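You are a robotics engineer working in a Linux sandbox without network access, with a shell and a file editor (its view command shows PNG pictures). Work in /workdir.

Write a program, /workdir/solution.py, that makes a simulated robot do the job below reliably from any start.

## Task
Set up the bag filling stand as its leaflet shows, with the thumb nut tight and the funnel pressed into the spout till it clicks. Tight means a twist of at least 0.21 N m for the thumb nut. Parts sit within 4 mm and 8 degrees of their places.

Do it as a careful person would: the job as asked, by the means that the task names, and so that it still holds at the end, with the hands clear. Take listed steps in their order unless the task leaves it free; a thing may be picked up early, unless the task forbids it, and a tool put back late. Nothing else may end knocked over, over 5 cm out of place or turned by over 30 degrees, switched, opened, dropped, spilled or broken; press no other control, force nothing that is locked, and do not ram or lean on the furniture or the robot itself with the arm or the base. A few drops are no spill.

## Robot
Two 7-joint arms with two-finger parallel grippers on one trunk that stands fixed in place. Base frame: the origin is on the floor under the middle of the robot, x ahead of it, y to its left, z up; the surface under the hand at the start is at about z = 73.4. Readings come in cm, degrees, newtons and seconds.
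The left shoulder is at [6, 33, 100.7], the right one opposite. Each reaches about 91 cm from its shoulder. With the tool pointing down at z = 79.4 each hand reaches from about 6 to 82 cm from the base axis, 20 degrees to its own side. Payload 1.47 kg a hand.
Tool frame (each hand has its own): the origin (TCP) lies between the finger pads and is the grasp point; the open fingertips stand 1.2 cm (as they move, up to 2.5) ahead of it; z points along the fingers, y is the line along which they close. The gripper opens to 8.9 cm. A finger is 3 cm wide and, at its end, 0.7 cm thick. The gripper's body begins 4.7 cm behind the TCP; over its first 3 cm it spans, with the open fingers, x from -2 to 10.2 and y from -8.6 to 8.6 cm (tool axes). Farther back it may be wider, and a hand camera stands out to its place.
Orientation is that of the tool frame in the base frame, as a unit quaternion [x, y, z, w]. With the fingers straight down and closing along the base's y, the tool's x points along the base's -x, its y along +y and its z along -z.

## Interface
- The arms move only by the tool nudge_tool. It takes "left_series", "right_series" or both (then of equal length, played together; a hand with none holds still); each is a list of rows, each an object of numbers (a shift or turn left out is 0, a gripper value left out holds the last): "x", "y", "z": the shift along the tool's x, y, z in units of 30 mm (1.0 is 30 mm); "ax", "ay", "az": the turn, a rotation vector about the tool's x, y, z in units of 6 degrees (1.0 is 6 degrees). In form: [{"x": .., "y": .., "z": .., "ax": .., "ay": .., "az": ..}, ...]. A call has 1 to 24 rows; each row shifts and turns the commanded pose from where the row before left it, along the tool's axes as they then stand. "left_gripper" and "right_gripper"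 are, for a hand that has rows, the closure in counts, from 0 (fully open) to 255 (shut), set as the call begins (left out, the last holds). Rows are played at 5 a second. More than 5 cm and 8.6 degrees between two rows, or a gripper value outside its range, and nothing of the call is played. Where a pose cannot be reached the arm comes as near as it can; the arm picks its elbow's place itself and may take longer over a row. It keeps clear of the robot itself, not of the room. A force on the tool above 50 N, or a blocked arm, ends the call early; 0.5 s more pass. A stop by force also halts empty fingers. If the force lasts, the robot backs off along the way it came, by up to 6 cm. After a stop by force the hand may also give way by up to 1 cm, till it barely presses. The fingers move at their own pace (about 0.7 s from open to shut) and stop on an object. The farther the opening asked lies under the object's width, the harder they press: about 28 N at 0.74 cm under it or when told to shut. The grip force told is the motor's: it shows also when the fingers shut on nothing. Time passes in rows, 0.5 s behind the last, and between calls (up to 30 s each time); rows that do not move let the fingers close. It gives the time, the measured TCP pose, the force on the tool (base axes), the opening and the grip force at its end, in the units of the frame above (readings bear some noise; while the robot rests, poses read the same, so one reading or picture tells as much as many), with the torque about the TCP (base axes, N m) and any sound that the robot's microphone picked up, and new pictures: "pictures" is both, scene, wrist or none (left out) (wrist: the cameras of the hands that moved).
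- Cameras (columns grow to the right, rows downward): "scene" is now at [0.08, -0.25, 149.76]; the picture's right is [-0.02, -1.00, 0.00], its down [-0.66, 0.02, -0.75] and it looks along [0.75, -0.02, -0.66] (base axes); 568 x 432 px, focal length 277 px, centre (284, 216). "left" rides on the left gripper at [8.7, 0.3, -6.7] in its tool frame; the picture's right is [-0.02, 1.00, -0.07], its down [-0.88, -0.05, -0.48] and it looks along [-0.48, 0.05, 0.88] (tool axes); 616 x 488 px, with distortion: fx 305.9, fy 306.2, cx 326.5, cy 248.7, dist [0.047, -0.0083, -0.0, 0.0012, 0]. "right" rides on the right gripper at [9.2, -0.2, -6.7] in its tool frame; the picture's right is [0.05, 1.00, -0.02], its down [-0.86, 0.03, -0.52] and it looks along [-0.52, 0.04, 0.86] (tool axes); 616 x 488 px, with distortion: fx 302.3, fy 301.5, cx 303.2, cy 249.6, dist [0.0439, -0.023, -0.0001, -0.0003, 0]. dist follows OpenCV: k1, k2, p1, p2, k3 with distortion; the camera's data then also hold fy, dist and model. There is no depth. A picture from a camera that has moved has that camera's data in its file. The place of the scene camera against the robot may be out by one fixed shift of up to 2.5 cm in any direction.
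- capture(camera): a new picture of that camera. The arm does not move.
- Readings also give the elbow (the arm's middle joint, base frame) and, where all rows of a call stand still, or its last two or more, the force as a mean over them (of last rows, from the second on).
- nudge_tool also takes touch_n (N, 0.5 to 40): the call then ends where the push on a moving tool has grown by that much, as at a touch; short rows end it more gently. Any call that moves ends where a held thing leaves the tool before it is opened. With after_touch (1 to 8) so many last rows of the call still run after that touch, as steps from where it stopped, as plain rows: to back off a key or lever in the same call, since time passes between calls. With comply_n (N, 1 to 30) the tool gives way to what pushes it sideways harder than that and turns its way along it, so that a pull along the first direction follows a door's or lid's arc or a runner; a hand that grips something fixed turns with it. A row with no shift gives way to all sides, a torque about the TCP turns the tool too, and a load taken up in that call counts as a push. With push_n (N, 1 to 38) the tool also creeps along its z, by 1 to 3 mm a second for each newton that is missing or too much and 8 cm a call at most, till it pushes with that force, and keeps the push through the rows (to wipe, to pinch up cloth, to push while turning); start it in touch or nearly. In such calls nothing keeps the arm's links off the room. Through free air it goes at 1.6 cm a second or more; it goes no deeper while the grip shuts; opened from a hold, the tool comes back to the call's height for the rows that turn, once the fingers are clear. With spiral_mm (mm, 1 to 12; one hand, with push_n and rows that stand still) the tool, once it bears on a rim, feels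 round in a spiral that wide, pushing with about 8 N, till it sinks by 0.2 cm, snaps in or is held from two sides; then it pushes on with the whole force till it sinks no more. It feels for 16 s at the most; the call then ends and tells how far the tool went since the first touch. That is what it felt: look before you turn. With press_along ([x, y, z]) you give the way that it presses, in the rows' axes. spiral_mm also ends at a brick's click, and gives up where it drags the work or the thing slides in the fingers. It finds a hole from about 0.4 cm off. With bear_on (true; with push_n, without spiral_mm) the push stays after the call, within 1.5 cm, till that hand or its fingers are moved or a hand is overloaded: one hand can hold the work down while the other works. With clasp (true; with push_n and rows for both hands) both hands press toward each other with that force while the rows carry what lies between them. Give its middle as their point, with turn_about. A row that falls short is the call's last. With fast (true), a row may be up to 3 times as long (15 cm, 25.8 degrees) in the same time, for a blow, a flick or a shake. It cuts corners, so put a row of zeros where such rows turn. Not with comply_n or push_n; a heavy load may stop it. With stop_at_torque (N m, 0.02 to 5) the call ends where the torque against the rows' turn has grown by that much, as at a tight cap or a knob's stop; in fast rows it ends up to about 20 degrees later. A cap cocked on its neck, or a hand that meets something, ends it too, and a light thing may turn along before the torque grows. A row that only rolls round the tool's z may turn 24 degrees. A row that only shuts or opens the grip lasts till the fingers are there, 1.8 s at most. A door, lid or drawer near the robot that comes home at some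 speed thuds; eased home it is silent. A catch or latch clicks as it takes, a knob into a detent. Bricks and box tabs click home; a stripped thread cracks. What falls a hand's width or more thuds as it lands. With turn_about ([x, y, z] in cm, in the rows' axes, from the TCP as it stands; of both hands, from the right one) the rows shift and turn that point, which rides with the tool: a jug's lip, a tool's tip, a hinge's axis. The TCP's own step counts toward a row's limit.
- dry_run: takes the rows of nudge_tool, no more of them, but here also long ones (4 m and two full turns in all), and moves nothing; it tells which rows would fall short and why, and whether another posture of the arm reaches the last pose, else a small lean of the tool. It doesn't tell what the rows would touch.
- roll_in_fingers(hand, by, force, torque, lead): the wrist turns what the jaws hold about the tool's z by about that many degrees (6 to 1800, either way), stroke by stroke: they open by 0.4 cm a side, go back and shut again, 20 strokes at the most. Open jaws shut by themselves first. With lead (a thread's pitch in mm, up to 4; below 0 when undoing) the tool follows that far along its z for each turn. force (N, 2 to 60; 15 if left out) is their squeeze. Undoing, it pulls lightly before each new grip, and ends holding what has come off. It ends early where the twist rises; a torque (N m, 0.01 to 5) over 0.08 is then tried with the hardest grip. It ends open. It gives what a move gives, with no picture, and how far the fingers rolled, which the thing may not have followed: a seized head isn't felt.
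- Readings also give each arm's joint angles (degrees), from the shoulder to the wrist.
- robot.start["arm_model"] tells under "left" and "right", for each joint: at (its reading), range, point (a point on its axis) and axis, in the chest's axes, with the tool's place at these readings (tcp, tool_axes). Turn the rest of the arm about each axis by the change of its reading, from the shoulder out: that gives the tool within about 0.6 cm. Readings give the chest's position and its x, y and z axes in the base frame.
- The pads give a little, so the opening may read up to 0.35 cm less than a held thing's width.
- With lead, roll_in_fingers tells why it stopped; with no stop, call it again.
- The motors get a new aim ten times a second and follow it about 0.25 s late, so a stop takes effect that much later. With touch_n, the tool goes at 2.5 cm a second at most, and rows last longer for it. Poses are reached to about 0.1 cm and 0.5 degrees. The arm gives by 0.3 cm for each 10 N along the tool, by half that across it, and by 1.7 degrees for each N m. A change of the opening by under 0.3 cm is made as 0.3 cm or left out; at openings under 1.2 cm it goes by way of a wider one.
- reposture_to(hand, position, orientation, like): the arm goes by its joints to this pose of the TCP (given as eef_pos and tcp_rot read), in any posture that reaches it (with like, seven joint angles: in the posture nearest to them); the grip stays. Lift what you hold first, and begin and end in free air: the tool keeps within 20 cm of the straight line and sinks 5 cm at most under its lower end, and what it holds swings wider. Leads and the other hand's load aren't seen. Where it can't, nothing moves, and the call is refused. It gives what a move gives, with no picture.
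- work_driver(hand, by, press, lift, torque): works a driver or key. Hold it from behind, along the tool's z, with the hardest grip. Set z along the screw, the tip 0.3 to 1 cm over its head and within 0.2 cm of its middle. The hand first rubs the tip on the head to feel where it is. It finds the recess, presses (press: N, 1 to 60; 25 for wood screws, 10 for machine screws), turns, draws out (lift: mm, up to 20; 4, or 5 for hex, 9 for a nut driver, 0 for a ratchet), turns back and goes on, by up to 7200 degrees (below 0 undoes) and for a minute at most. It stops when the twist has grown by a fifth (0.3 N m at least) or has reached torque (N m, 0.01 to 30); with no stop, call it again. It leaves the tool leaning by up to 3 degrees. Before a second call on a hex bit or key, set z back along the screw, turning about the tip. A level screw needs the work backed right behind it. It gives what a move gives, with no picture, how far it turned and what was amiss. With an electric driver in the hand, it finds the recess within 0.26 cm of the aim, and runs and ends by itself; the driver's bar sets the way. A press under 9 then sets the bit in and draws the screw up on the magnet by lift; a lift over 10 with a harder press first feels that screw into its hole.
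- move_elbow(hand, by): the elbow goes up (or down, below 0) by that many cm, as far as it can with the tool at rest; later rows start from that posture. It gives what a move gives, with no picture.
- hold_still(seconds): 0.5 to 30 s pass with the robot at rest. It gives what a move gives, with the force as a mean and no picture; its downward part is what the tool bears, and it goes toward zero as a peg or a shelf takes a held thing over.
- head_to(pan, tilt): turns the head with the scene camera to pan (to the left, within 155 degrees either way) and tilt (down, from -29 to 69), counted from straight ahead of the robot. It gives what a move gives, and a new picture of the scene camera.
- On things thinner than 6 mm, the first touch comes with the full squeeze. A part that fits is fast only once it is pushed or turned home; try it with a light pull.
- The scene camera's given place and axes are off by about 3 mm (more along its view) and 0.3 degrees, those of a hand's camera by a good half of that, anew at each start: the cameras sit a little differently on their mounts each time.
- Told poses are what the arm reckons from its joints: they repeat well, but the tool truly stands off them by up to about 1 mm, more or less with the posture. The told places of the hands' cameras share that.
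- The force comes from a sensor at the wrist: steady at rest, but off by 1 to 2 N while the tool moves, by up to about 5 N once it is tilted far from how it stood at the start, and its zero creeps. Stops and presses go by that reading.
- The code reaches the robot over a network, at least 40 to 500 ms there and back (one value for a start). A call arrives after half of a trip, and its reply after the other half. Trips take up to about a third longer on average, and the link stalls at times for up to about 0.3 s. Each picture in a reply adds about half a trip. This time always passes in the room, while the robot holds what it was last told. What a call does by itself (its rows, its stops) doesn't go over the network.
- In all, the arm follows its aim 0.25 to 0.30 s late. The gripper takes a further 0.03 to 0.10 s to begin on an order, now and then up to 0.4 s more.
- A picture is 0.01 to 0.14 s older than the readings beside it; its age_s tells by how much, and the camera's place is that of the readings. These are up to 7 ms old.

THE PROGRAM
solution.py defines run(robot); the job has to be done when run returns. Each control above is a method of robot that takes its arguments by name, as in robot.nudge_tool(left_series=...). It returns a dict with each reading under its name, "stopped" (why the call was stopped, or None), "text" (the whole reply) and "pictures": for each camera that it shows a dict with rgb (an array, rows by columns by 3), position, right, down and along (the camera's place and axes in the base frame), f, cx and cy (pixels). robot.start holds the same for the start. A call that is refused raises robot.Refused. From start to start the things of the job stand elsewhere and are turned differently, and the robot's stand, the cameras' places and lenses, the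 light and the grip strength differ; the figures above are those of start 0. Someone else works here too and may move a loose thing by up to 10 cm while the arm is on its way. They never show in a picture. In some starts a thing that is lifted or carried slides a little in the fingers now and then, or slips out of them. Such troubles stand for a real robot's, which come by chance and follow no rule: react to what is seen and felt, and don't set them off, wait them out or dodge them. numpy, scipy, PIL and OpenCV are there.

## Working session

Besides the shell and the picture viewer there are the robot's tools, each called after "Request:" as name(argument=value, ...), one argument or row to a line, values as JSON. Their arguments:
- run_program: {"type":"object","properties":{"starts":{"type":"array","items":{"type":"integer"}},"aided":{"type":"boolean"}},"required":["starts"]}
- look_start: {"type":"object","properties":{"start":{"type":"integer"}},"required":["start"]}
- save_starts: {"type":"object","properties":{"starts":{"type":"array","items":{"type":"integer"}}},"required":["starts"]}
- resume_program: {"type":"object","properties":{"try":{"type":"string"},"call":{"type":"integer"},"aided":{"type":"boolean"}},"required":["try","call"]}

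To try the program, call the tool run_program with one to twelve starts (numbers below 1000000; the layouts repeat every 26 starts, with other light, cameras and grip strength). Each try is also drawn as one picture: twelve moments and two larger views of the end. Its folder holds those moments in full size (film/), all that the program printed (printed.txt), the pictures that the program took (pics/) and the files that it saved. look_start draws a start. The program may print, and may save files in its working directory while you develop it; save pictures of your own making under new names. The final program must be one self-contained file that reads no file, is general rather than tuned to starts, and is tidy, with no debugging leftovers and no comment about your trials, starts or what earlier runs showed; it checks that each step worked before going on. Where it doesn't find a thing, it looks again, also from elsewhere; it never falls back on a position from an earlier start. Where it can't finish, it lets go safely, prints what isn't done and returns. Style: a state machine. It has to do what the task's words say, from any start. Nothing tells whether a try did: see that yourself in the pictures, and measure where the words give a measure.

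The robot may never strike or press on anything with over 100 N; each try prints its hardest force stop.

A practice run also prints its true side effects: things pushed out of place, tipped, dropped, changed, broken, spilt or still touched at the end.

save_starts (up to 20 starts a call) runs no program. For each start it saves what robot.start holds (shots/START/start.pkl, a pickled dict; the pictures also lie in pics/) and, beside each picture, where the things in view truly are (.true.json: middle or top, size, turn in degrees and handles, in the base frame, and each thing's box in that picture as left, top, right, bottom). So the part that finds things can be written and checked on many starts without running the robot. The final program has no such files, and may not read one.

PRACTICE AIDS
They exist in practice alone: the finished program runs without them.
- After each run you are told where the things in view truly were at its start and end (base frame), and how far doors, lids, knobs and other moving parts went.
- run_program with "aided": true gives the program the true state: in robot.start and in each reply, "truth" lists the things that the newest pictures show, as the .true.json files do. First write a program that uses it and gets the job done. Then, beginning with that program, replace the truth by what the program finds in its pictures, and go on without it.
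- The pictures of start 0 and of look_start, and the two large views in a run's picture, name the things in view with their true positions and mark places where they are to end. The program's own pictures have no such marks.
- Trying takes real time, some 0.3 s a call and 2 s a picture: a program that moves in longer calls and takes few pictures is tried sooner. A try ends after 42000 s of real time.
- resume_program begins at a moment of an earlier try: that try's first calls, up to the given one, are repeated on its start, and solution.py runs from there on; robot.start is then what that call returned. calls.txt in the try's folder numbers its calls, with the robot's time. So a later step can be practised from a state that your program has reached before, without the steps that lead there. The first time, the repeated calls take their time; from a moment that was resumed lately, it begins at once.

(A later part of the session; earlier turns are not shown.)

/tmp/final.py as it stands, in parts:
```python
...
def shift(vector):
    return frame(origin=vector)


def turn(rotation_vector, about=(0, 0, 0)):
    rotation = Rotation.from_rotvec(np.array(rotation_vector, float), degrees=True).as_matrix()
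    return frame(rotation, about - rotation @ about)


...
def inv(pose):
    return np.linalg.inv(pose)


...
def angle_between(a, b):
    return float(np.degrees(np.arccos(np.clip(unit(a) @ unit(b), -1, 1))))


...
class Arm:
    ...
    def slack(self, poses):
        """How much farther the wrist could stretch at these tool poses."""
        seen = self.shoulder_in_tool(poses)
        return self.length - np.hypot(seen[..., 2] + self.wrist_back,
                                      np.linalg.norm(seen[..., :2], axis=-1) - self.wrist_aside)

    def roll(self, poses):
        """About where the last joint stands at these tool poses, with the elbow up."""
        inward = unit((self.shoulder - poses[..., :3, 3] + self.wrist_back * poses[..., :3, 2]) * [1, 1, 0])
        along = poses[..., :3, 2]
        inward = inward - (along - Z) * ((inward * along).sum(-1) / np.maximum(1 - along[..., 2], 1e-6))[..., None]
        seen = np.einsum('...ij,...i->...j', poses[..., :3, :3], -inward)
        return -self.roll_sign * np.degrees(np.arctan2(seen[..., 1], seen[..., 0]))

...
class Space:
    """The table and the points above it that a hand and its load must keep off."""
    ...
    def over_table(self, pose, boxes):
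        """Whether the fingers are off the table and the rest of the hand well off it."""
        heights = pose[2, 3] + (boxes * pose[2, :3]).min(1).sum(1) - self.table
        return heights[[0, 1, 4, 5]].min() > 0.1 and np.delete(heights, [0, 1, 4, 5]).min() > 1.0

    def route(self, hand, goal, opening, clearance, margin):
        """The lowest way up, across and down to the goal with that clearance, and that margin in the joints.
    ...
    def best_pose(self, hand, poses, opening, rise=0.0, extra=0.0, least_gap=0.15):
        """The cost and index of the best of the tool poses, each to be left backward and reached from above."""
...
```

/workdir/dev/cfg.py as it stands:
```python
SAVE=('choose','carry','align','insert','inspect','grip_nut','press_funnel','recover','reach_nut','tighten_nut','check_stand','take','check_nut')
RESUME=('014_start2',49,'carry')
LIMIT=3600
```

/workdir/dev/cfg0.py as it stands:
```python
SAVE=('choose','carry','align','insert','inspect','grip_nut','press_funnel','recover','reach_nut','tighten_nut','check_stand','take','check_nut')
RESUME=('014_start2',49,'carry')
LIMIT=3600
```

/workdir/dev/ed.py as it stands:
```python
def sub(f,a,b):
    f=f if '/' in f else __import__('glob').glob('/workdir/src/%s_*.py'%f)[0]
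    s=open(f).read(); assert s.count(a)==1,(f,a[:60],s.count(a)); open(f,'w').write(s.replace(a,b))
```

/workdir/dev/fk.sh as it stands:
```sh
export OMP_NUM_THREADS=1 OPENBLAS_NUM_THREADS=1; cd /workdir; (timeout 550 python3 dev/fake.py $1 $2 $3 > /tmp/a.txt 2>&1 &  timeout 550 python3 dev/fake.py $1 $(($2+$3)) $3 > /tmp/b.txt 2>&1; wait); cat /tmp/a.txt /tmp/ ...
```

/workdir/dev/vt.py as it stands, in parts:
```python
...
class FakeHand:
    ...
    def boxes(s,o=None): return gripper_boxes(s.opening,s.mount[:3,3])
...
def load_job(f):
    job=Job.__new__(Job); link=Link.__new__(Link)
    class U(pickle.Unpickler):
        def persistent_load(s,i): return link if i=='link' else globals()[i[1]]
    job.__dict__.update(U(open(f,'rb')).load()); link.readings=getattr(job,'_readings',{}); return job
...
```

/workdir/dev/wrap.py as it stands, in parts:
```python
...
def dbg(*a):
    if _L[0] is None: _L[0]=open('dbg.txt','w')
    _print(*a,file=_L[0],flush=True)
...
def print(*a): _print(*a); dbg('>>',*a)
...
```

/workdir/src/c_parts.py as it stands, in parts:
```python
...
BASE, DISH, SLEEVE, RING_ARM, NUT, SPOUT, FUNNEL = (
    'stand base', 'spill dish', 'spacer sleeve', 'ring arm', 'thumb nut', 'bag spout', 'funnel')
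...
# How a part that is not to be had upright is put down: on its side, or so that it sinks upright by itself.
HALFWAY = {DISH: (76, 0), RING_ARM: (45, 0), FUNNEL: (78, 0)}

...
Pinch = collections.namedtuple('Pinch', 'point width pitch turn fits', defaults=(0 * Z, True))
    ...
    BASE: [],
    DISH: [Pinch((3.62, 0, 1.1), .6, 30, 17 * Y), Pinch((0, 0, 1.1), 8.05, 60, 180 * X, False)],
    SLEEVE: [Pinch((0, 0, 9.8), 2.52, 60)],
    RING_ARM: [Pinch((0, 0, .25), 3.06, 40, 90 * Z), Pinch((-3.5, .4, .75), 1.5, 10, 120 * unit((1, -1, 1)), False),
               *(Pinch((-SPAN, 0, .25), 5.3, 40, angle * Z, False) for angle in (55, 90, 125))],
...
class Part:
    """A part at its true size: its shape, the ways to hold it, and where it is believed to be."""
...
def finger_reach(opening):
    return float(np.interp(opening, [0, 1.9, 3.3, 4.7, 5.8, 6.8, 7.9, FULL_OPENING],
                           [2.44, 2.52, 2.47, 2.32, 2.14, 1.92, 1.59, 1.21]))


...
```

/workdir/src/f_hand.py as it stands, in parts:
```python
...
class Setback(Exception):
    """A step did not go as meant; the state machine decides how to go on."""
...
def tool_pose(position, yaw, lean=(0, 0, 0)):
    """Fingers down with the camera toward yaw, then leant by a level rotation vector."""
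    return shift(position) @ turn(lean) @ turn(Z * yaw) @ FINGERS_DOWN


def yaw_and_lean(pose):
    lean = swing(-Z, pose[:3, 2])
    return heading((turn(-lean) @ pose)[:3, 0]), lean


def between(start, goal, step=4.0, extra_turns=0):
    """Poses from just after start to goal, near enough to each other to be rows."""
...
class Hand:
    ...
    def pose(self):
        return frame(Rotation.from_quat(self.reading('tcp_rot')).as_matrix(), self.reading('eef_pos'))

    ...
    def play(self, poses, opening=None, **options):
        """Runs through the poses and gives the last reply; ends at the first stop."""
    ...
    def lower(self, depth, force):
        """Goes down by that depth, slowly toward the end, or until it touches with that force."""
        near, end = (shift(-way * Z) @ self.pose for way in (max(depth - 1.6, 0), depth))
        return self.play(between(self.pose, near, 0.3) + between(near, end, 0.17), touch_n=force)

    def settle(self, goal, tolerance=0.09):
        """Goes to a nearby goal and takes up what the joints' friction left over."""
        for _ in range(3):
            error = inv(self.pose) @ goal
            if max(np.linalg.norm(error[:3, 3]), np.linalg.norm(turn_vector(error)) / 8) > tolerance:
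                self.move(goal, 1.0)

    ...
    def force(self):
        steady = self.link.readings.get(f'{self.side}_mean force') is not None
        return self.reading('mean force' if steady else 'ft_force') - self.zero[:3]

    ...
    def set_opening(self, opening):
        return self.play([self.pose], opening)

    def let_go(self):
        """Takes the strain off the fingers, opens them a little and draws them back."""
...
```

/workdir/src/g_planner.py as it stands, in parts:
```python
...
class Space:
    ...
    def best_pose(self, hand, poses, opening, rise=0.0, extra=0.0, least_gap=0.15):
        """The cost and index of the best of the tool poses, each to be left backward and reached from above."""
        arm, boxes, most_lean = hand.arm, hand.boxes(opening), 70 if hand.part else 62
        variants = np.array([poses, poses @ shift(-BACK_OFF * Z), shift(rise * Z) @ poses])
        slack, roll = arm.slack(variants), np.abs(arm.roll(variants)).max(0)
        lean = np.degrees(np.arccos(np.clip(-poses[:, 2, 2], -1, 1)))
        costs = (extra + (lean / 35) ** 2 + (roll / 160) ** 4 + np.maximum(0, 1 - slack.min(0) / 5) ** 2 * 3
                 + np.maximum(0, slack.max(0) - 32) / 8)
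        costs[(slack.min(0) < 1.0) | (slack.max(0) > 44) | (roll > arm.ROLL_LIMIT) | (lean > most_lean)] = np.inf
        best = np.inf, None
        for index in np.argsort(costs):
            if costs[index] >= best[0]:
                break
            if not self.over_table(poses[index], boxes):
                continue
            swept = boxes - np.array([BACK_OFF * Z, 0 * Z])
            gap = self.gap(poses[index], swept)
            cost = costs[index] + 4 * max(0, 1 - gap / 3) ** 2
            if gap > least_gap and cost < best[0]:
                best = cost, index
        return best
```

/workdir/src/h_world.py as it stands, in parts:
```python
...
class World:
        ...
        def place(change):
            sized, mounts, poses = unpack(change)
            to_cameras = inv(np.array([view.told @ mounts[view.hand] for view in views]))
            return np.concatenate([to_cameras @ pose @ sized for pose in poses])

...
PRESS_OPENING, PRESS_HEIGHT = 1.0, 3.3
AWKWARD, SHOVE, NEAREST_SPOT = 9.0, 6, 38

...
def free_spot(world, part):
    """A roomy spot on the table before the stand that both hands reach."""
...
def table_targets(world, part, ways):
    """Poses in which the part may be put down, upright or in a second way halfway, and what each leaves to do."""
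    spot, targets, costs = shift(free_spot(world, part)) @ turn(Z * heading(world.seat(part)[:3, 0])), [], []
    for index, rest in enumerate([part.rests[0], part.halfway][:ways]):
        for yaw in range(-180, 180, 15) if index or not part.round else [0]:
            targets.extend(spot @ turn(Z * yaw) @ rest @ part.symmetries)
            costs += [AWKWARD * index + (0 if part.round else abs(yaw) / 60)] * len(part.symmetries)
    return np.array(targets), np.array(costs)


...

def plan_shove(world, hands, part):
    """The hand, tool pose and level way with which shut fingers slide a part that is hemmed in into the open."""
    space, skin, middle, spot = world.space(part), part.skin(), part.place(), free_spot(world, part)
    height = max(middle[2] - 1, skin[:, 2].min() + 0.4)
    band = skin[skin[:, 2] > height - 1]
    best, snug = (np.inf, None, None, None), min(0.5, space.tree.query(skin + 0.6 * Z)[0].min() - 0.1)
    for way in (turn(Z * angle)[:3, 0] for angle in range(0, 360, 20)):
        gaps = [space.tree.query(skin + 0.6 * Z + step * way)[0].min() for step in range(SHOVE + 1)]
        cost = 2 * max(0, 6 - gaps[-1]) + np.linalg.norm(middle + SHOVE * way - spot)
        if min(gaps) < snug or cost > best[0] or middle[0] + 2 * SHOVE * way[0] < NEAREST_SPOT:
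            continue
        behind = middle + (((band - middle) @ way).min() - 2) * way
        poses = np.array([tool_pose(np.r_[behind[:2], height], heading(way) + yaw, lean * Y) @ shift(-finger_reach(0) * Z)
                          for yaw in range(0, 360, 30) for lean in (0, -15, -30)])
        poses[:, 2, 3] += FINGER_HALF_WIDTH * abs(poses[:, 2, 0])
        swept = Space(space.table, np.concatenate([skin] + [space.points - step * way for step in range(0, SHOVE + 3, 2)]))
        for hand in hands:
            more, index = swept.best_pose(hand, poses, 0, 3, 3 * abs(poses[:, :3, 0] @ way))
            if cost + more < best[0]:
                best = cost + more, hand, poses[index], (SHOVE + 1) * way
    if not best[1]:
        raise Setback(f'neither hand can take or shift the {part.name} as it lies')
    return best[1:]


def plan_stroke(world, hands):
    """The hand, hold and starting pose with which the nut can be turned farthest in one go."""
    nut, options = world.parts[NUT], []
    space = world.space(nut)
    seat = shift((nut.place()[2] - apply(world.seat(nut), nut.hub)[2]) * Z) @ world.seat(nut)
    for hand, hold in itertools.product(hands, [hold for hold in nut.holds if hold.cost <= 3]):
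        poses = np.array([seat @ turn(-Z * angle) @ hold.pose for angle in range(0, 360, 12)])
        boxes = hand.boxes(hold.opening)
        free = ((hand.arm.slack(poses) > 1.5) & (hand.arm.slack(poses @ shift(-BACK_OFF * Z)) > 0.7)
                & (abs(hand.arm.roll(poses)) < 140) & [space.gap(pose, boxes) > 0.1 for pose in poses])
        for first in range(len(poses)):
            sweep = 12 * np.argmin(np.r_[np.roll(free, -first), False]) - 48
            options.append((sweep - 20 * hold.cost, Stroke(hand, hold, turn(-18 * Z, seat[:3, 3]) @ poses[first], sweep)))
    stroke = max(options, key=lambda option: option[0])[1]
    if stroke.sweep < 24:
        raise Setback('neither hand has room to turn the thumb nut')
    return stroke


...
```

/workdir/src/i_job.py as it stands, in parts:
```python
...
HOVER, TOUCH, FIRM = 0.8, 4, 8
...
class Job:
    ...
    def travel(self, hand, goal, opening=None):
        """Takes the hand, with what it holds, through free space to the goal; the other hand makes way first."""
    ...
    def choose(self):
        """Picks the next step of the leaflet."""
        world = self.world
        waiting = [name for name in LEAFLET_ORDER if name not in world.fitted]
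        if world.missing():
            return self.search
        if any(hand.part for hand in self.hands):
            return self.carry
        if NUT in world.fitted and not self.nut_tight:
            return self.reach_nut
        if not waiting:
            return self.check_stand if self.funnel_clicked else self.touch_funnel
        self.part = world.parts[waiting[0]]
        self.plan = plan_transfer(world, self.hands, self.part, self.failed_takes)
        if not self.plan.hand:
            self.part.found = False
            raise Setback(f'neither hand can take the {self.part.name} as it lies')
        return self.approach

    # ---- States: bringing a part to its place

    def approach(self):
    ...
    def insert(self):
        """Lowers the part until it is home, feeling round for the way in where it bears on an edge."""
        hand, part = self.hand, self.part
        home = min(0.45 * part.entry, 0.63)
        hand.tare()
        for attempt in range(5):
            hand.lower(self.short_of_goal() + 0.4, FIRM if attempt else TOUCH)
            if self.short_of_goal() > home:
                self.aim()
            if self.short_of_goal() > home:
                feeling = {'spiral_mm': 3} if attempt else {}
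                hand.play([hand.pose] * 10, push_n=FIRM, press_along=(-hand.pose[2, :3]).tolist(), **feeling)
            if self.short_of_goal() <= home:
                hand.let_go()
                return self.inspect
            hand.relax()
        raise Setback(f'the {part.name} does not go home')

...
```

```bash
cd /workdir && cat > /tmp/t3.py <<'E'
exec(open('/workdir/dev/vt.py').read())
for f in sorted(glob.glob('runs/02[17]_*/st_04?_choose.pkl'))[:14]:
    job=load_job(f); w=job.world; p=Part(DISH,w.scale); out=[]
    for h in job.hands:
      out.append(h.mount[:3,3].round(1))
      for o in p.holds:
        a=round(angle_between(o.pose[:3,2],-Z))
        if not o.fits and a<=130 and (p.rests[1]@o.pose)[2,0]>0 and o.cost<2.1:
            def H(pose,b): x=pose[2,3]+(b*pose[2,:3]).min(1).sum(1); y=np.delete(x,[0,1,4,5]); return '%.1f@%d'%(y.min(),y.argmin())
            P=p.halfway@p.symmetries@o.pose; put=P[P[:,2,2].argmin()]
            out.append('%d take %s put %s'%(a,H(p.rests[1]@o.pose,h.boxes(o.opening)),H(put,h.boxes(o.opening))))
    print(f.split('/')[1],*out)
E
timeout 570 python3 /tmp/t3.py | cut -c1-220
```

```text
021_start26 [ 9.2  0.6 -6.5] 130 take 4.2@5 put -2.7@6 120 take 2.4@5 put -0.2@6 [ 9.4 -0.  -7. ] 130 take 4.2@5 put -2.5@6 120 take 2.4@5 put -0.0@6
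021_start27 [ 8.8  0.6 -7.1] 130 take 4.1@5 put -2.0@6 120 take 2.4@5 put 0.5@6 [ 9.3 -0.3 -6.9] 130 take 4.1@5 put -2.5@6 120 take 2.4@5 put 0.0@6
021_start29 [ 8.7 -0.4 -6.7] 130 take 4.2@5 put -2.1@6 120 take 2.4@5 put 0.3@6 [ 9.3 -0.1 -6.9] 130 take 4.2@5 put -2.5@6 120 take 2.4@5 put 0.0@6
021_start30 [ 9.5 -0.1 -7.1] 130 take 4.2@5 put -2.6@6 120 take 2.4@5 put -0.1@6 [ 9.  -0.2 -6.5] 130 take 4.2@5 put -2.6@6 120 take 2.4@5 put -0.1@6
021_start31 [ 8.5  0.1 -6.9] 130 take 4.2@5 put -1.9@6 120 take 2.4@5 put 0.5@6 [ 8.4  0.3 -6.4] 130 take 4.2@5 put -2.2@6 120 take 2.4@5 put 0.2@6
021_start33 [ 9.2 -0.1 -6.5] 130 take 4.2@5 put -2.7@6 120 take 2.4@5 put -0.2@6 [ 9.3 -0.6 -6.6] 130 take 4.2@5 put -2.8@6 120 take 2.4@5 put -0.3@6
021_start34 [ 8.5 -0.3 -7. ] 130 take 4.1@5 put -1.8@6 120 take 2.3@5 put 0.7@6 [ 8.6  0.4 -6.6] 130 take 4.1@5 put -2.0@6 120 take 2.3@5 put 0.3@6
021_start35 [ 9.3  0.5 -7.1] 130 take 4.1@5 put -2.3@6 120 take 2.4@5 put 0.2@6 [ 8.6  0.3 -6.4] 130 take 4.1@5 put -2.2@6 120 take 2.4@5 put 0.2@6
021_start36 [ 9.4  0.2 -7. ] 130 take 4.2@5 put -2.5@6 120 take 2.4@5 put 0.0@6 [ 9.1  0.2 -6.8] 130 take 4.2@5 put -2.5@6 120 take 2.4@5 put -0.0@6
021_start6 [ 9.2  0.  -6.6] 130 take 4.2@5 put -2.6@6 120 take 2.4@5 put -0.1@6 [ 9.2 -0.3 -7. ] 130 take 4.2@5 put -2.4@6 120 take 2.4@5 put 0.1@6
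027_start63 [ 9.1  0.3 -6.6] 130 take 4.2@5 put -2.5@6 120 take 2.4@5 put -0.1@6 [ 9.  -0.5 -6.6] 130 take 4.2@5 put -2.4@6 120 take 2.4@5 put 0.0@6
027_start64 [ 9.2 -0.3 -6.9] 130 take 4.2@5 put -2.5@6 120 take 2.4@5 put 0.1@6 [ 8.8 -0.5 -6.8] 130 take 4.2@5 put -2.2@6 120 take 2.4@5 put 0.2@6
027_start78 [ 8.3  0.5 -6.4] 130 take 4.2@5 put -2.0@6 120 take 2.4@5 put 0.3@6 [ 8.3  0.3 -6.5] 130 take 4.2@5 put -2.0@6 120 take 2.4@5 put 0.3@6
027_start78 [ 8.3  0.5 -6.4] 130 take 4.2@5 put -2.0@6 120 take 2.4@5 put 0.3@6 [ 8.3  0.3 -6.5] 130 take 4.2@5 put -2.0@6 120 take 2.4@5 put 0.3@6
```

```bash
cd /workdir && grep -H "plan .*staged" runs/01[7-9]*/dbg.txt runs/02*/dbg.txt | sed 's/yaw.lean.*//; s/runs.//; s/.dbg.txt: */ /' | head -50; echo; grep -h "locate True" runs/01[7-9]*/dbg.txt runs/02[0-27]*/dbg.txt | grep -v "/0 \|/[1-3] " | sed 's/like.*tilt/tilt/; s/yaw.*//; s/ [0-9.]*s$//; s/tilt [0-9.]*\//tilt /' | sort | uniq -c
```

```text
019_start4 plan ring arm 0.2 right pitch 0 
020_start9 plan ring arm 0.4 right pitch 0 
021_start30 plan ring arm 0.2 right pitch 0 
021_start30 plan ring arm 0.3 right pitch 0 
021_start35 plan ring arm 0.6 right pitch 0 
022_start30 plan ring arm 0.2 right pitch 0 
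022_start55 plan bag spout 15.6 right pitch 140 
022_start56 plan ring arm 0.2 right pitch 0 
022_start56 plan ring arm 1.1 right pitch 0 
022_start56 plan ring arm 1.1 left pitch 10 
024_start57 plan funnel 16.1 right pitch 140 
024_start58 plan ring arm 2.9 right pitch 10 
024_start58 plan bag spout 15.8 right pitch 140 
024_start61 plan ring arm 0.6 right pitch 0 
024_start61 plan ring arm 2.2 right pitch 10 
024_start61 plan spill dish 7.2 right pitch 34 
024_start62 plan ring arm 13.2 left pitch 90 

      1   locate True bag spout tilt 180
      5   locate True bag spout tilt 83
     11   locate True funnel tilt 59
      2   locate True ring arm tilt 0.0
      2   locate True spacer sleeve tilt 90
      1   locate True thumb nut tilt 0.0
```

```bash
cd /workdir && cat > /tmp/e.py <<'E'
exec(open('dev/ed.py').read())
s=open('src/h_world.py').read(); a=s.index('def plan_shove'); b=s.index('def plan_stroke')
open('src/h_world.py','w').write(s[:a]+'''def plan_drag(world, hands, part):
    """The hand, the tool pose that sets shut fingers on the part's top, and the level way that leads into the open."""
    space, skin, middle, spot = world.space(part), part.skin(), part.place(), free_spot(world, part)
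    top = skin[(skin[:, 2] - np.linalg.norm((skin - middle)[:, :2], axis=1)).argmax()]
    poses = np.array([tool_pose(top, yaw, lean) @ shift(-finger_reach(0) * Z)
                      for yaw in range(0, 360, 20) for lean in (0 * Y, -20 * Y, -40 * Y, 25 * X, -25 * X)])
    best, steps = (np.inf, None), range(DRAG + 1)
    for way in (turn(Z * angle)[:3, 0] for angle in range(0, 360, 20)):
        gaps = [space.tree.query(skin + 0.6 * Z + step * way)[0].min() for step in steps]
        cost = 2 * max(0, 6 - gaps[-1]) + np.linalg.norm(middle + DRAG * way - spot)
        if min(gaps) > min(0.5, gaps[0] - 0.1) and cost < best[0] and middle[0] + 2 * DRAG * way[0] > NEAREST_SPOT:
            swept = Space(space.table, np.concatenate([space.points - step * way for step in steps[::2]]))
            for hand in hands:
                more, index = swept.best_pose(hand, poses, 0, 3)
                if cost + more < best[0]:
                    best = cost + more, (hand, poses[index], DRAG * way)
    if not best[1]:
        raise Setback(f'neither hand can take or shift the {part.name} as it lies')
    return best[1]


'''+s[b:])
sub('h',"AWKWARD, SHOVE, NEAREST_SPOT = 9.0, 6, 38","AWKWARD, DRAG, NEAREST_SPOT = 9.0, 6, 38")
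sub('i','''        if not self.plan.hand:
            self.part.found = False
            raise Setback(f'neither hand can take the {self.part.name} as it lies')
        return self.approach

    # ---- States: bringing a part to its place
''','''        return self.approach if self.plan.hand else self.drag

    # ---- States: bringing a part to its place

    def drag(self):
        """Slides a part that neither hand can take into the open, with the finger ends on its top."""
        self.part.found = False
        hand, pose, way = plan_drag(self.world, self.hands, self.part)
        self.travel(hand, shift(3 * Z) @ pose, 0)
        hand.lower(3.6, TOUCH)
        hand.bear(TOUCH, [hand.pose] * 4 + between(hand.pose, shift(way) @ hand.pose, 0.35))
        hand.let_go()
        self.part.pose = shift(way) @ self.part.pose
        raise Setback(f'the {self.part.name} had to be drawn into the open')
''')
sub('i',"hand.play([hand.pose] * 10, push_n=FIRM, press_along=(-hand.pose[2, :3]).tolist(), **feeling)","hand.bear(FIRM, [hand.pose] * 10, **feeling)")
sub('f','''    def settle(self, goal''','''    def bear(self, force, poses, **options):
        """Runs through the poses while pressing down with that force."""
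        return self.play(poses, push_n=force, press_along=(-self.pose[2, :3]).tolist(), **options)

    def settle(self, goal''')
sub('i','''        self.part.found = False
        hand, pose, way = plan_drag(self.world, self.hands, self.part)
        self.travel(hand, shift(3 * Z) @ pose, 0)
        hand.lower(3.6, TOUCH)
''','''        try:
            hand, pose, way = plan_drag(self.world, self.hands, self.part)
            self.travel(hand, shift(3 * Z) @ pose, 0)
        finally:
            self.part.found = False
        hand.lower(3.6, TOUCH)
''')
sub('g',"70 if hand.part else 62","73 if hand.part else 66")
sub('c',"8.05, 60, 180 * X","8.05, 65, 180 * X")
sub('c',"HALFWAY = {DISH: (76, 0)","HALFWAY = {DISH: (74, 0)")
sub('c',"Pinch((-3.5, .4, .75), 1.5, 10,","Pinch((-3.5, .4, .75), 1.5, 20,")
sub('h',"enumerate([part.rests[0], part.halfway][:ways])","enumerate([part.rests[0], shift(0.6 * Z) @ part.halfway][:ways])")
E
python3 /tmp/e.py; cp dev/cfg0.py dev/cfg.py; cat >> dev/cfg.py <<'E'
def HOOK(job,state,S={}):
    w=job.world
    if state=='carry' and job.part.name==DISH and not S.get('flip'):
        S['flip']=1; h=job.hand; p=job.part
        T=np.array([shift(free_spot(w,p)+7*Z)@turn(Z*y)@turn(X*118)@shift(-p.hub)@s for y in range(0,360,15) for s in p.symmetries]); P=T@inv(h.grip)
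        ok=[(P[i][2,2]+abs(h.arm.roll(P[i]))/300,i) for i in range(len(P)) if 4<h.arm.slack(P[i])<36 and P[i][2,2]<0.5]
        sp=w.space(p)
        for _,i in sorted(ok):
            g=shift(Z*max(0,(P[i][2,2]*28+w.table+9-P[i][2,3])))@P[i]
            if sp.over_table(g,h.boxes()[:-1]) and sp.route(h,g,None,2,0): break
        dbg('FLIP',g[:3,3],yaw_and_lean(g)); job.travel(h,g); p.pose=h.pose@h.grip; h.set_opening(4)
    if state=='approach' and job.part.name in (RING_ARM,NUT) and not S.get(job.part.name):
        S[job.part.name]=1; job.drag()
    return NUT in w.fitted
E
sh dev/build.sh; (OMP_NUM_THREADS=1 nohup python3 dev/t_mc.py 2 700 "spill dish" > /tmp/mc2.txt 2>&1 &); sh dev/fk.sh o0 0 2 | tail -3 | cut -c1-200
```

```text
STATES= ['align', 'approach', 'carry', 'check_nut', 'check_stand', 'choose', 'drag', 'grip_nut', 'insert', 'inspect', 'press_funnel', 'put_back', 'reach_nut', 'recover', 'search', 'set_down', 'survey', 'swing_back', 'take', 'tighten_nut', 'touch_funnel', 'turn_nut']
o0 ok 2 of 22
1 FAIL 48/26s [ 68 -20] dis1:l16.0S the left hand has no free way.*3 [61  9]
AttributeError: 'NoneType' object has no attribute 'side'
```

Request:
run_program(
  starts=[87,88,89,90,82],
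  aided=true,
)

```text
start 87: the program ran to its end; ended at 462 s after 209 calls; force stops 0; side effects: none; picture: runs/028_start87/film.png
truly, at the start (base frame, cm): spill dish middle [65.0, 5.6, 74.8], turned -74.0 degrees; spacer sleeve middle [73.5, -5.3, 80.2], turned -99.0 degrees; ring arm middle [64.5, -9.8, 74.4], turned 89.0 degrees; bag spout middle [54.6, 1.2, 76.8], turned 18.0 degrees; thumb nut middle [54.9, -19.0, 74.3], turned 27.0 degrees; filling funnel middle [62.4, -40.0, 77.5], turned -84.0 degrees; filling stand base middle [69.1, -23.7, 82.3], turned -103.0 degrees; burnt bar middle [51.0, -52.7, 75.2], turned -90.0 degrees; funnel rest middle [67.3, -48.2, 75.0], turned -104.0 degrees; terminal nut middle [61.1, -59.7, 81.9], turned -101.0 degrees; bar rest middle [51.0, -52.7, 74.1], turned -90.0 degrees; filling stand leaflet middle [89.4, -31.9, 86.7], turned -105.0 degrees; new bar middle [59.1, -69.7, 80.6], turned -101.0 degrees
truly, at the end (base frame, cm): spill dish middle [66.7, -23.2, 76.1], turned 163.0 degrees; spacer sleeve middle [74.6, -24.8, 81.4], turned -120.0 degrees; ring arm middle [70.1, -23.9, 88.5], turned -103.0 degrees; bag spout middle [54.6, 1.2, 76.8], turned 18.0 degrees; thumb nut middle [74.6, -25.0, 91.1], turned 6.0 degrees; filling funnel middle [62.4, -40.0, 77.5], turned -84.0 degrees; burnt bar middle [51.0, -52.7, 75.2], turned -90.0 degrees; bar rest middle [51.0, -52.7, 74.1], turned -90.0 degrees; terminal nut middle [61.1, -59.7, 81.9], turned -101.0 degrees; new bar middle [59.1, -69.7, 80.6], turned -101.0 degrees; terminal nut middle [57.1, -79.7, 81.9], turned -101.0 degrees; bag sealer middle [58.1, -73.3, 79.5], turned -101.0 degrees; scrap tray middle [42.7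, -86.9, 74.7], turned -103.0 degrees
truly, parts that move: sealer press arm turns from 0 (shut) to 100 (open) degrees: 100 at the start, 100 to 100 on the way, 100 at the end
The stand base is found.
Setback: the spill dish has slipped out of the fingers.
The spill dish is in its place.
The spacer sleeve is in its place.
Setback: the ring arm had to be drawn into the open.
Setback: the ring arm has slipped out of the fingers.
The ring arm is in its place.
Setback: the thumb nut had to be drawn into the open.
The thumb nut is in its place.
Not done: the bag spout is not in its place; the funnel is not in its place; the thumb nut is not tight; the funnel has not clicked.

start 88: the program ran to its end; ended at 395 s after 192 calls; force stops 0; side effects: none; picture: runs/028_start88/film.png
truly, at the start (base frame, cm): spill dish middle [72.3, 17.8, 74.4], turned -62.0 degrees; spacer sleeve middle [66.9, 6.5, 79.6], turned -139.0 degrees; ring arm middle [48.7, -21.3, 73.9], turned 44.0 degrees; bag spout middle [38.6, 4.1, 76.3], turned -35.0 degrees; thumb nut middle [37.7, -2.5, 73.9], turned 133.0 degrees; filling funnel middle [40.7, -10.1, 77.0], turned 84.0 degrees; funnel rest middle [63.9, -26.8, 74.6], turned 130.0 degrees; terminal nut middle [66.1, -50.0, 81.0], turned -93.0 degrees; filling stand base middle [66.1, -6.2, 81.7], turned -100.0 degrees; burnt bar middle [49.7, -51.5, 74.8], turned -138.0 degrees; bar rest middle [49.7, -51.5, 73.8], turned -138.0 degrees; new bar middle [65.6, -59.7, 79.8], turned -93.0 degrees
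truly, at the end (base frame, cm): spill dish middle [63.8, -5.8, 75.6], turned -164.0 degrees; spacer sleeve middle [71.6, -7.2, 80.9], turned -165.0 degrees; ring arm middle [67.1, -6.3, 87.8], turned -100.0 degrees; bag spout middle [42.0, 10.4, 76.3], turned -36.0 degrees; thumb nut middle [71.6, -7.2, 90.3], turned 44.0 degrees; filling funnel middle [40.7, -10.1, 77.0], turned 84.0 degrees; burnt bar middle [49.7, -51.5, 74.8], turned -138.0 degrees; bar rest middle [49.7, -51.5, 73.8], turned -138.0 degrees; sealer press arm middle [64.6, -79.2, 97.9], turned to 100.0 degrees (shut 0.0, open 100.0); new bar middle [65.6, -59.7, 79.8], turned -93.0 degrees; terminal nut middle [66.1, -50.0, 81.0], turned -93.0 degrees; scrap tray middle [49.2, -78.5, 74.3], turned -47.0 degrees; terminal nut middle [65.1, -69.3, 81.0], turned -93.0 degrees; bag sealer middle [65.1, -63.1, 78.8], turned -93.0 degrees
truly, parts that move: sealer press arm turns from 0 (shut) to 100 (open) degrees: 100 at the start, 100 to 100 on the way, 100 at the end
The stand base is found.
Setback: the spill dish has slipped out of the fingers.
The spill dish is in its place.
The spacer sleeve is in its place.
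Setback: the ring arm had to be drawn into the open.
The ring arm is in its place.
Setback: the thumb nut had to be drawn into the open.
The thumb nut is in its place.
Not done: the bag spout is not in its place; the funnel is not in its place; the thumb nut is not tight; the funnel has not clicked.

start 89: the program ran to its end; ended at 403 s after 182 calls; force stops 0; side effects: none; picture: runs/028_start89/film.png
truly, at the start (base frame, cm): 
truly, at the end (base frame, cm): spill dish middle [65.8, -14.8, 76.4], turned 42.0 degrees; spacer sleeve middle [73.5, -12.5, 81.6], turned -146.0 degrees; ring arm middle [69.1, -13.8, 88.6], turned -75.0 degrees; bag spout middle [60.1, 14.5, 77.1], turned -140.0 degrees; thumb nut middle [73.5, -12.7, 91.2], turned 69.0 degrees; filling funnel middle [45.4, -26.1, 77.8], turned -99.0 degrees; burnt bar middle [47.6, -60.5, 75.7], turned -128.0 degrees; bar rest middle [47.6, -60.5, 74.5], turned -128.0 degrees; sealer press arm middle [57.7, -83.3, 99.5], turned to 100.0 degrees (shut 0.0, open 100.0); new bar middle [62.7, -63.7, 80.8], turned -104.0 degrees; terminal nut middle [60.2, -73.4, 82.0], turned -104.0 degrees; terminal nut middle [65.1, -54.1, 82.0], turned -104.0 degrees; bag sealer middle [61.5, -67.1, 79.7], turned -104.0 degrees; scrap tray middle [46.2, -82.6, 75.0], turned -98.0 degrees
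truly, parts that move: sealer press arm turns from 0 (shut) to 100 (open) degrees: 100 at the start, 100 to 100 on the way, 100 at the end
The stand base is found.
Setback: the spill dish has slipped out of the fingers.
The spill dish is in its place.
The spacer sleeve is in its place.
Setback: the ring arm had to be drawn into the open.
The ring arm is in its place.
Setback: the thumb nut had to be drawn into the open.
The thumb nut is in its place.
Not done: the bag spout is not in its place; the funnel is not in its place; the thumb nut is not tight; the funnel has not clicked.

start 90: the program ran to its end; ended at 496 s after 209 calls; force stops 0; side effects: none; picture: runs/028_start90/film.png
truly, at the start (base frame, cm): spill dish middle [76.4, 3.4, 75.0], turned -14.0 degrees; spacer sleeve middle [64.7, -1.9, 80.1], turned -107.0 degrees; ring arm middle [52.4, 2.2, 74.6], turned -104.0 degrees; bag spout middle [58.4, 9.2, 76.9], turned 177.0 degrees; thumb nut middle [49.4, -7.0, 74.5], turned -105.0 degrees; filling funnel middle [44.5, -23.9, 77.6], turned -168.0 degrees; funnel rest middle [62.7, -33.5, 75.2], turned -85.0 degrees; terminal nut middle [60.5, -51.1, 81.9], turned -101.0 degrees; burnt bar middle [47.0, -47.4, 75.5], turned -101.0 degrees; bar rest middle [47.0, -47.4, 74.4], turned -101.0 degrees; filling stand base middle [69.1, -12.1, 82.1], turned -58.0 degrees; new bar middle [58.6, -60.8, 80.7], turned -101.0 degrees; bag sealer middle [57.7, -64.3, 79.6], turned -101.0 degrees; filling stand leaflet middle [91.8, -17.9, 87.0], turned -99.0 degrees; terminal nut middle [56.8, -70.6, 81.9], turned -101.0 degrees
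truly, at the end (base frame, cm): spill dish middle [67.2, -13.3, 76.3], turned -114.0 degrees; spacer sleeve middle [73.6, -9.2, 81.3], turned -103.0 degrees; ring arm middle [69.9, -11.6, 88.0], turned -58.0 degrees; bag spout middle [58.4, 9.2, 76.9], turned 177.0 degrees; thumb nut middle [73.7, -9.3, 90.5], turned -132.0 degrees; filling funnel middle [44.5, -23.9, 77.6], turned -168.0 degrees; sealer press arm middle [54.8, -80.6, 99.3], turned to 100.0 degrees (shut 0.0, open 100.0); burnt bar middle [47.0, -47.4, 75.5], turned -101.0 degrees; bar rest middle [47.0, -47.4, 74.4], turned -101.0 degrees; new bar middle [58.6, -60.8, 80.7], turned -101.0 degrees; terminal nut middle [56.8, -70.6, 81.9], turned -101.0 degrees; terminal nut middle [60.5, -51.1, 81.9], turned -101.0 degrees; bag sealer middle [57.7, -64.3, 79.6], turned -101.0 degrees; scrap tray middle [45.1, -79.2, 74.9], turned -99.0 degrees
truly, parts that move: sealer press arm turns from 0 (shut) to 100 (open) degrees: 100 at the start, 100 to 100 on the way, 100 at the end
The stand base is found.
Setback: the spill dish has slipped out of the fingers.
The spill dish is in its place.
The spacer sleeve is in its place.
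Setback: the ring arm had to be drawn into the open.
The ring arm is in its place.
Setback: the thumb nut had to be drawn into the open.
The thumb nut is in its place.
Not done: the bag spout is not in its place; the funnel is not in its place; the thumb nut is not tight; the funnel has not clicked.

start 82: the program ran to its end; ended at 481 s after 237 calls; force stops 0; side effects: none; picture: runs/028_start82/film.png
truly, at the start (base frame, cm): spill dish middle [52.6, 34.7, 75.2], turned -90.0 degrees; spacer sleeve middle [63.2, 28.8, 80.4], turned -99.0 degrees; ring arm middle [44.2, 20.6, 74.7], turned 80.0 degrees; bag spout middle [68.9, 32.0, 77.1], turned 85.0 degrees; thumb nut middle [54.9, -8.8, 74.7], turned -64.0 degrees; filling funnel middle [50.2, 5.8, 77.7], turned -111.0 degrees; burnt bar middle [55.6, -26.8, 75.6], turned -129.0 degrees; bar rest middle [55.6, -26.8, 74.5], turned -129.0 degrees; funnel rest middle [70.9, -8.8, 75.4], turned -121.0 degrees; filling stand base middle [66.2, 14.0, 82.4], turned -93.0 degrees; terminal nut middle [74.7, -32.5, 81.7], turned -94.0 degrees
truly, at the end (base frame, cm): spill dish middle [63.9, 14.3, 76.4], turned -67.0 degrees; spacer sleeve middle [71.7, 13.8, 81.6], turned -103.0 degrees; ring arm middle [67.2, 14.0, 88.4], turned -93.0 degrees; bag spout middle [68.9, 32.0, 77.1], turned 85.0 degrees; thumb nut middle [71.7, 13.7, 90.9], turned 14.0 degrees; filling funnel middle [50.2, 5.8, 77.7], turned -111.0 degrees; sealer press arm middle [72.5, -61.3, 98.4], turned to 100.0 degrees (shut 0.0, open 100.0); scrap tray middle [62.9, -58.7, 75.0], turned -85.0 degrees
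truly, parts that move: sealer press arm turns from 0 (shut) to 100 (open) degrees: 100 at the start, 100 to 100 on the way, 100 at the end
The stand base is found.
Setback: the spill dish has slipped out of the fingers.
The spill dish is in its place.
The spacer sleeve is in its place.
Setback: the ring arm had to be drawn into the open.
The ring arm is in its place.
Setback: the thumb nut had to be drawn into the open.
The thumb nut is in its place.
Not done: the bag spout is not in its place; the funnel is not in its place; the thumb nut is not tight; the funnel has not clicked.
```

```bash
cd /workdir && for s in 82 87 88 89 90; do echo == $s; sed -n '/FLIP/,/dish is in its place/p' runs/028_start$s/dbg.txt | grep "locate\|plan \|  track \|held\|lower" | sed "s/^ *//; s/spill dish//g; s/, / /g; s/T \[.*stopped/stopped/; s/yaw.lean [-0-9.]*//" | cut -c1-110 | awk '!/^track/ || !t {print} {t=/^track/}' | head -14; done; grep -h -B2 -A5 " bear " runs/028_start88/dbg.txt | grep -v "^BASE\|capture" | sed "s/^ *//; s/, / /g; s/T \[.*\] w/w/" | cut -c1-120 | head -12; grep -v "rel base" /tmp/mc2.txt
```

```text
== 82
locate True  like 0.81  err [-0.02 -0.03  0.04] tilt 180.0/180 1.5s
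plan  16.0 left pitch 115  [-55.99 -33.02   0.  ] staged 0.1s
track True  like 0.78  err [-0.04 -0.02  0.04] tilt 180.0/180 0.0s
held 0.79 d [-0.    0.01  0.08] [-0.1   0.98 -0.3 ]  err [-0.08 -0.07  0.06] tilt 74.7/73 0.2s
#83 t193 lower l rows17 {'touch_n': 4} [38.4 -11.86 78.16] F [0.3 0.1 -0.1] T [0.01 0.02 0.02] w 7.68 27.7 
locate True  like 0.76  err [-0.03 -0.06  0.04] tilt 0.0/0 0.7s
track True  like 0.76  err [-0.03 -0.06  0.04] tilt 0.0/0 0.7s
plan  3.5 left pitch 17  [  8.28 -14.85   0.  ]  1.4s
track True  like 0.76  err [-0.03 -0.01  0.04] tilt 0.0/0 0.1s
held 0.74 d [-0.02  0.03 -0.02] [-0.08 -0.04 -0.23]  err [-0.06  0.07 -0.01] tilt 0.1/0 0.3s
held 0.74 d [ 0.    0.   -0.01] [-0.08  0.07  0.01]  err [-0.03  0.    0.06] tilt 0.0/0 0.3s
held 0.74 d [ 0.    0.   -0.01] [-0.02  0.04  0.05]  err [-0.04  0.01 -0.01] tilt 0.2/0 0.3s
#102 t221 lower l rows11 {'touch_n': 4} [61.45 10.62 78.63] F [0.7 0.1 0.2] stopped': '11 (left hand): the for
== 87
locate True  like 0.74  err [-0.07 -0.03  0.06] tilt 0.0/0 1.6s
plan  3.4 right pitch 17  [ -8.7  -14.61   0.  ]  1.1s
track True  like 0.69  err [-0.05  0.    0.06] tilt 0.0/0 0.1s
held 0.75 d [-0.   -0.    0.03] [-0.02 -0.05  0.  ]  err [-0.09 -0.02  0.09] tilt 0.2/0 0.3s
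held 0.71 d [-0.01  0.01  0.01] [0.06 0.   0.04]  err [0.08 0.02 0.04] tilt 0.6/0 0.3s
held 0.72 d [ 0. -0. -0.] [ 0.1  -0.01 -0.  ]  err [-0.    0.03 -0.02] tilt 0.2/0 0.3s
#85 t207 lower r rows11 {'touch_n': 4} [65.37 -18.93 78.36] F [0.5 -0.7 1.2] stopped': '11 (right hand): the f
== 88
locate True  like 0.66  err [-0.04 -0.06 -0.03] tilt 0.0/0 1.3s
plan  3.5 left pitch 17  [14.54 -8.81  0.  ]  1.4s
track True  like 0.73  err [-0.03  0.02 -0.03] tilt 0.0/0 0.1s
held 0.73 d [-0.05 -0.   -0.  ] [ 0.03  0.44 -0.48]  err [-0.03  0.1   0.  ] tilt 0.5/0 0.3s
held 0.72 d [-0.   -0.01  0.01] [-0.08 -0.02 -0.01]  err [ 0.04  0.06 -0.06] tilt 0.4/0 0.5s
held 0.71 d [ 0.  0. -0.] [-0.04 -0.03  0.01]  err [ 0.    0.01 -0.03] tilt 0.2/0 0.3s
#79 t172 lower l rows11 {'touch_n': 4} [60.23 -8.3 77.82] F [0.2 -0.3 0.5] stopped': '11 (left hand): the forc
== 89
locate True  like 0.70  err [-0.09  0.01 -0.04] tilt 0.0/0 3.2s
plan  3.5 right pitch 17  [ -8.58 -14.68   0.  ]  1.8s
track True  like 0.70  err [-0.07  0.02 -0.04] tilt 0.0/0 0.1s
held 0.72 d [ 0.   -0.01  0.03] [0.05 0.12 0.02]  at [46.46  0.49 78.16] tilt 0.3 0.6s
held 0.68 d [-0.02  0.01  0.02] [ 0.01 -0.02  0.01]  at [ 65.85 -14.69  81.92] tilt 0.3 0.3s
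held 0.70 d [-0.   -0.01 -0.  ] [-0.01  0.07 -0.04]  at [ 65.83 -14.82  77.85] tilt 0.2 0.2s
#81 t202 lower r rows11 {'touch_n': 4} [61.61 -13.69 78.65] F [-0.3 0.2 0.2] stopped': '11 (right hand): the f
== 90
locate True  like 0.70  err [-0.01  0.01  0.1 ] tilt 0.0/0 1.3s
plan  3.5 right pitch 17  [11.92 12.12 -0.  ]  0.9s
track True  like 0.75  err [0.02 0.02 0.1 ] tilt 0.0/0 0.1s
held 0.73 d [ 0.01  0.01 -0.01] [-0.14 -0.14  0.05]  err [0.01 0.05 0.05] tilt 0.2/0 0.3s
held 0.74 d [ 0.    0.   -0.01] [-0.15  0.03 -0.03]  err [ 0.   -0.01  0.07] tilt 0.3/0 0.3s
held 0.73 d [ 0.01  0.   -0.01] [-0.06 -0.04  0.02]  err [0.04 0.07 0.14] tilt 0.2/0 0.3s
#82 t214 lower r rows11 {'touch_n': 4} [66.2 -17.46 78.51] F [0.0 0.1 0.4] stopped': '11 (right hand): the for
#108 t233 lower r rows17 {'touch_n': 4} [48.58 -21.14 77.09] F [-0.1 -0.3 0.0] w 0.0 22.5 {'stopped': '16 (right hand): 
#109 t238 bear r rows22 {'push_n': 4} [51.66 -15.92 77.1] F [0.0 -1.3 3.4] w 0.0 21.7 
#110 t239 relax r rows4 {} [51.59 -15.89 77.1] F [0.94 -0.28 2.19] w 0.0 21.5 
#111 t241 relax r rows4 {} [51.57 -15.9 77.11] F [0.05 -0.25 0.73] w 0.0 22.9 
--
#147 t312 lower l rows17 {'touch_n': 4} [37.54 -2.04 77.02] F [0.2 -0.1 0.2] w 0.0 20.4 {'stopped': '16 (left hand): the
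#148 t317 bear l rows22 {'push_n': 4} [43.18 0.02 77.04] F [-1.9 -0.5 4.0] w 0.0 22.2 
#149 t319 relax l rows4 {} [43.09 0.08 77.03] F [-0.16 -0.2 0.22] w 0.0 20.6 
#150 t320 set_opening l rows1 {'left_gripper': 212} [43.14 0.04 77.12] F [-0.52 0.33 1.82] w 1.48 0.2 
--
track_stand True stand base like 0.52 stand base err [-0.04  0.07 -0.1 ] tilt 0.0/0 yaw -99.8/-100.0 0.1s
#180 t375 bear r rows10 {'push_n': 8} [71.43 -7.06 93.02] F [-3.58 -1.5 6.94] w 2.93 27.9 
spill dish 0 [187, 0, 2]
spill dish 1 [0, 169, 11]
```

```bash
cd /workdir && cat dev/fk.sh; grep -n "\.side" dev/fake.py | cut -c1-260; grep "rel base" /tmp/mc2.txt | cut -c1-120; cat > /tmp/t4.py <<'E'
exec(open('/workdir/dev/vt.py').read())
for d in sorted(glob.glob('runs/028*')):
    txt=open(d+'/dbg.txt').read()
    for m in re.finditer(r'STATE drag call (\d+)',txt):
        n=int(m[1]); a=load_job(d+'/st_%03d_choose.pkl'%n); b=load_job([f for f in sorted(glob.glob(d+'/st_*_take.pkl')) if int(f.split('st_')[-1][:3])>n][0])
        print(d[-2:],b.part.name,b.part.place()-a.world.parts[b.part.name].place(),end=' | ')
E
python3 /tmp/t4.py
```

```text
export OMP_NUM_THREADS=1 OPENBLAS_NUM_THREADS=1; cd /workdir; (timeout 550 python3 dev/fake.py $1 $2 $3 > /tmp/a.txt 2>&1 &  timeout 550 python3 dev/fake.py $1 $(($2+$3)) $3 > /tmp/b.txt 2>&1; wait); cat /tmp/a.txt /tmp/b.txt > /tmp/c.txt; echo "$1 ok $(grep -c ' ok ' /tmp/c.txt) of $(wc -l < /tmp/c.txt)"; grep "${4:-FAIL\|LIMIT\|Setb\|Error}" /tmp/c.txt | sed 's/ R\(\*[0-9]*\)\?//g; s/Setback: //g' | cut -c1-200
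15:        s.r=dict(s.r); s.r.update({h.side+'_eef_pos':pose[:3,3],h.side+'_tcp_rot':Rotation.from_matrix(pose[:3,:3]).as_quat(),h.side+'_joint angles':q,'stopped':None,'heard':''})
19:        h=s.job.hands['right_series' in a]; rows=a[h.side+'_series']; pose=h.pose; q=h.reading('joint angles'); st=s.state(); k=3 if a.get('fast') else 1; bad=0
24:            if not bad and ((q<h.arm.limits[:,0]).any() or (q>h.arm.limits[:,1]).any() or apart(h.arm.forward(q)[0],pose)>1.2): bad=1; LOG.append('!LIMIT %s %s %s from %s slack %.1f err %.1f row %d/%d'%(st,h.side,np.int32(q),np.int32(h.reading('joint angles
26:        s.t+=.8; s.put(h,pose,q); g=a.get(h.side+'_gripper')
28:            s.r[h.side+'_width']=FULL_OPENING*(1-g/255) if g<255 else (s.job.stroke if st=='grip_nut' else s.job.plan).hold.width; s.r[h.side+'_grip_force']=28*(g==255)
33:        s.r[h.side+'_wrist_torque']=[0,0,.4*(st=='tighten_nut')]
52:    t=time.time(); p=_pt(*a); LOG.append('%s%d:%s%.1f%s%s'%(a[2].name.split()[-1][:3],a[2].nearest_rest(a[2].pose)[0],p.hand.side[0],p.cost,'S' if p.target is not None else '','(%.0fs)'%(time.time()-t) if time.time()-t>5 else '')); return p
020_start6 spill dish 0 rel base [-3.05 34.28] at [89.07  5.31] axis [0. 0. 1.] gap 5.7
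020_start6 spill dish 1 rel base [-5.51 13.75] at [74.6  -9.45] axis [-0.  0. -1.] gap 2.4
022_start32 spill dish 0 rel base [-2.51 29.3 ] at [86.45  1.02] axis [0. 0. 1.] gap 1.4
021_start6 spill dish 1 rel base [-3.9  17.94] at [78.44 -7.11] axis [ 0. -0. -1.] gap 0.6
021_start27 spill dish 1 rel base [-5.65 17.32] at [66.43  4.93] axis [-0. -0. -1.] gap 1.2
020_start6 spill dish 1 rel base [-3.11 13.29] at [ 76.22 -11.28] axis [ 0. -0. -1.] gap 2.7
022_start53 spill dish 1 rel base [-3.59 16.89] at [68.39  4.47] axis [-0.  0. -1.] gap 2.3
021_start6 spill dish 1 rel base [-4.35 17.07] at [77.56 -7.52] axis [-0.  0. -1.] gap 1.5
021_start34 spill dish 1 rel base [ 2.39 14.87] at [69.96 33.77] axis [ 0.  0. -1.] gap 3.7
022_start29 spill dish 1 rel base [-1.48 14.41] at [67.25 21.71] axis [-0.  0. -1.] gap 3.8
021_start34 spill dish 1 rel base [-0.31 15.96] at [67.06 33.56] axis [ 0. -0. -1.] gap 1.6
022_start53 spill dish 1 rel base [-4.   16.53] at [67.96  4.14] axis [-0. -0. -1.] gap 1.8
021_start27 spill dish 1 rel base [-4.87 19.38] at [67.32  6.94] axis [-0.  0. -1.] gap 1.2
82 ring arm [-3.63  5.59  0.  ] | 82 thumb nut [-4.54  3.87  0.  ] | 87 ring arm [-5.72  1.54  0.  ] | 87 thumb nut [-4.68  3.73  0.  ] | 88 ring arm [3.23 5.89 0.  ] | 88 thumb nut [5.42 1.84 0.  ] | 89 ring arm [-5.1   4.45  0.  ] | 89 thumb nut [-5.46 -2.16  0.  ] | 90 ring arm [-0.82  3.28  0.  ] | 90 thumb nut [-5.52  2.02  0.  ] | 
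```

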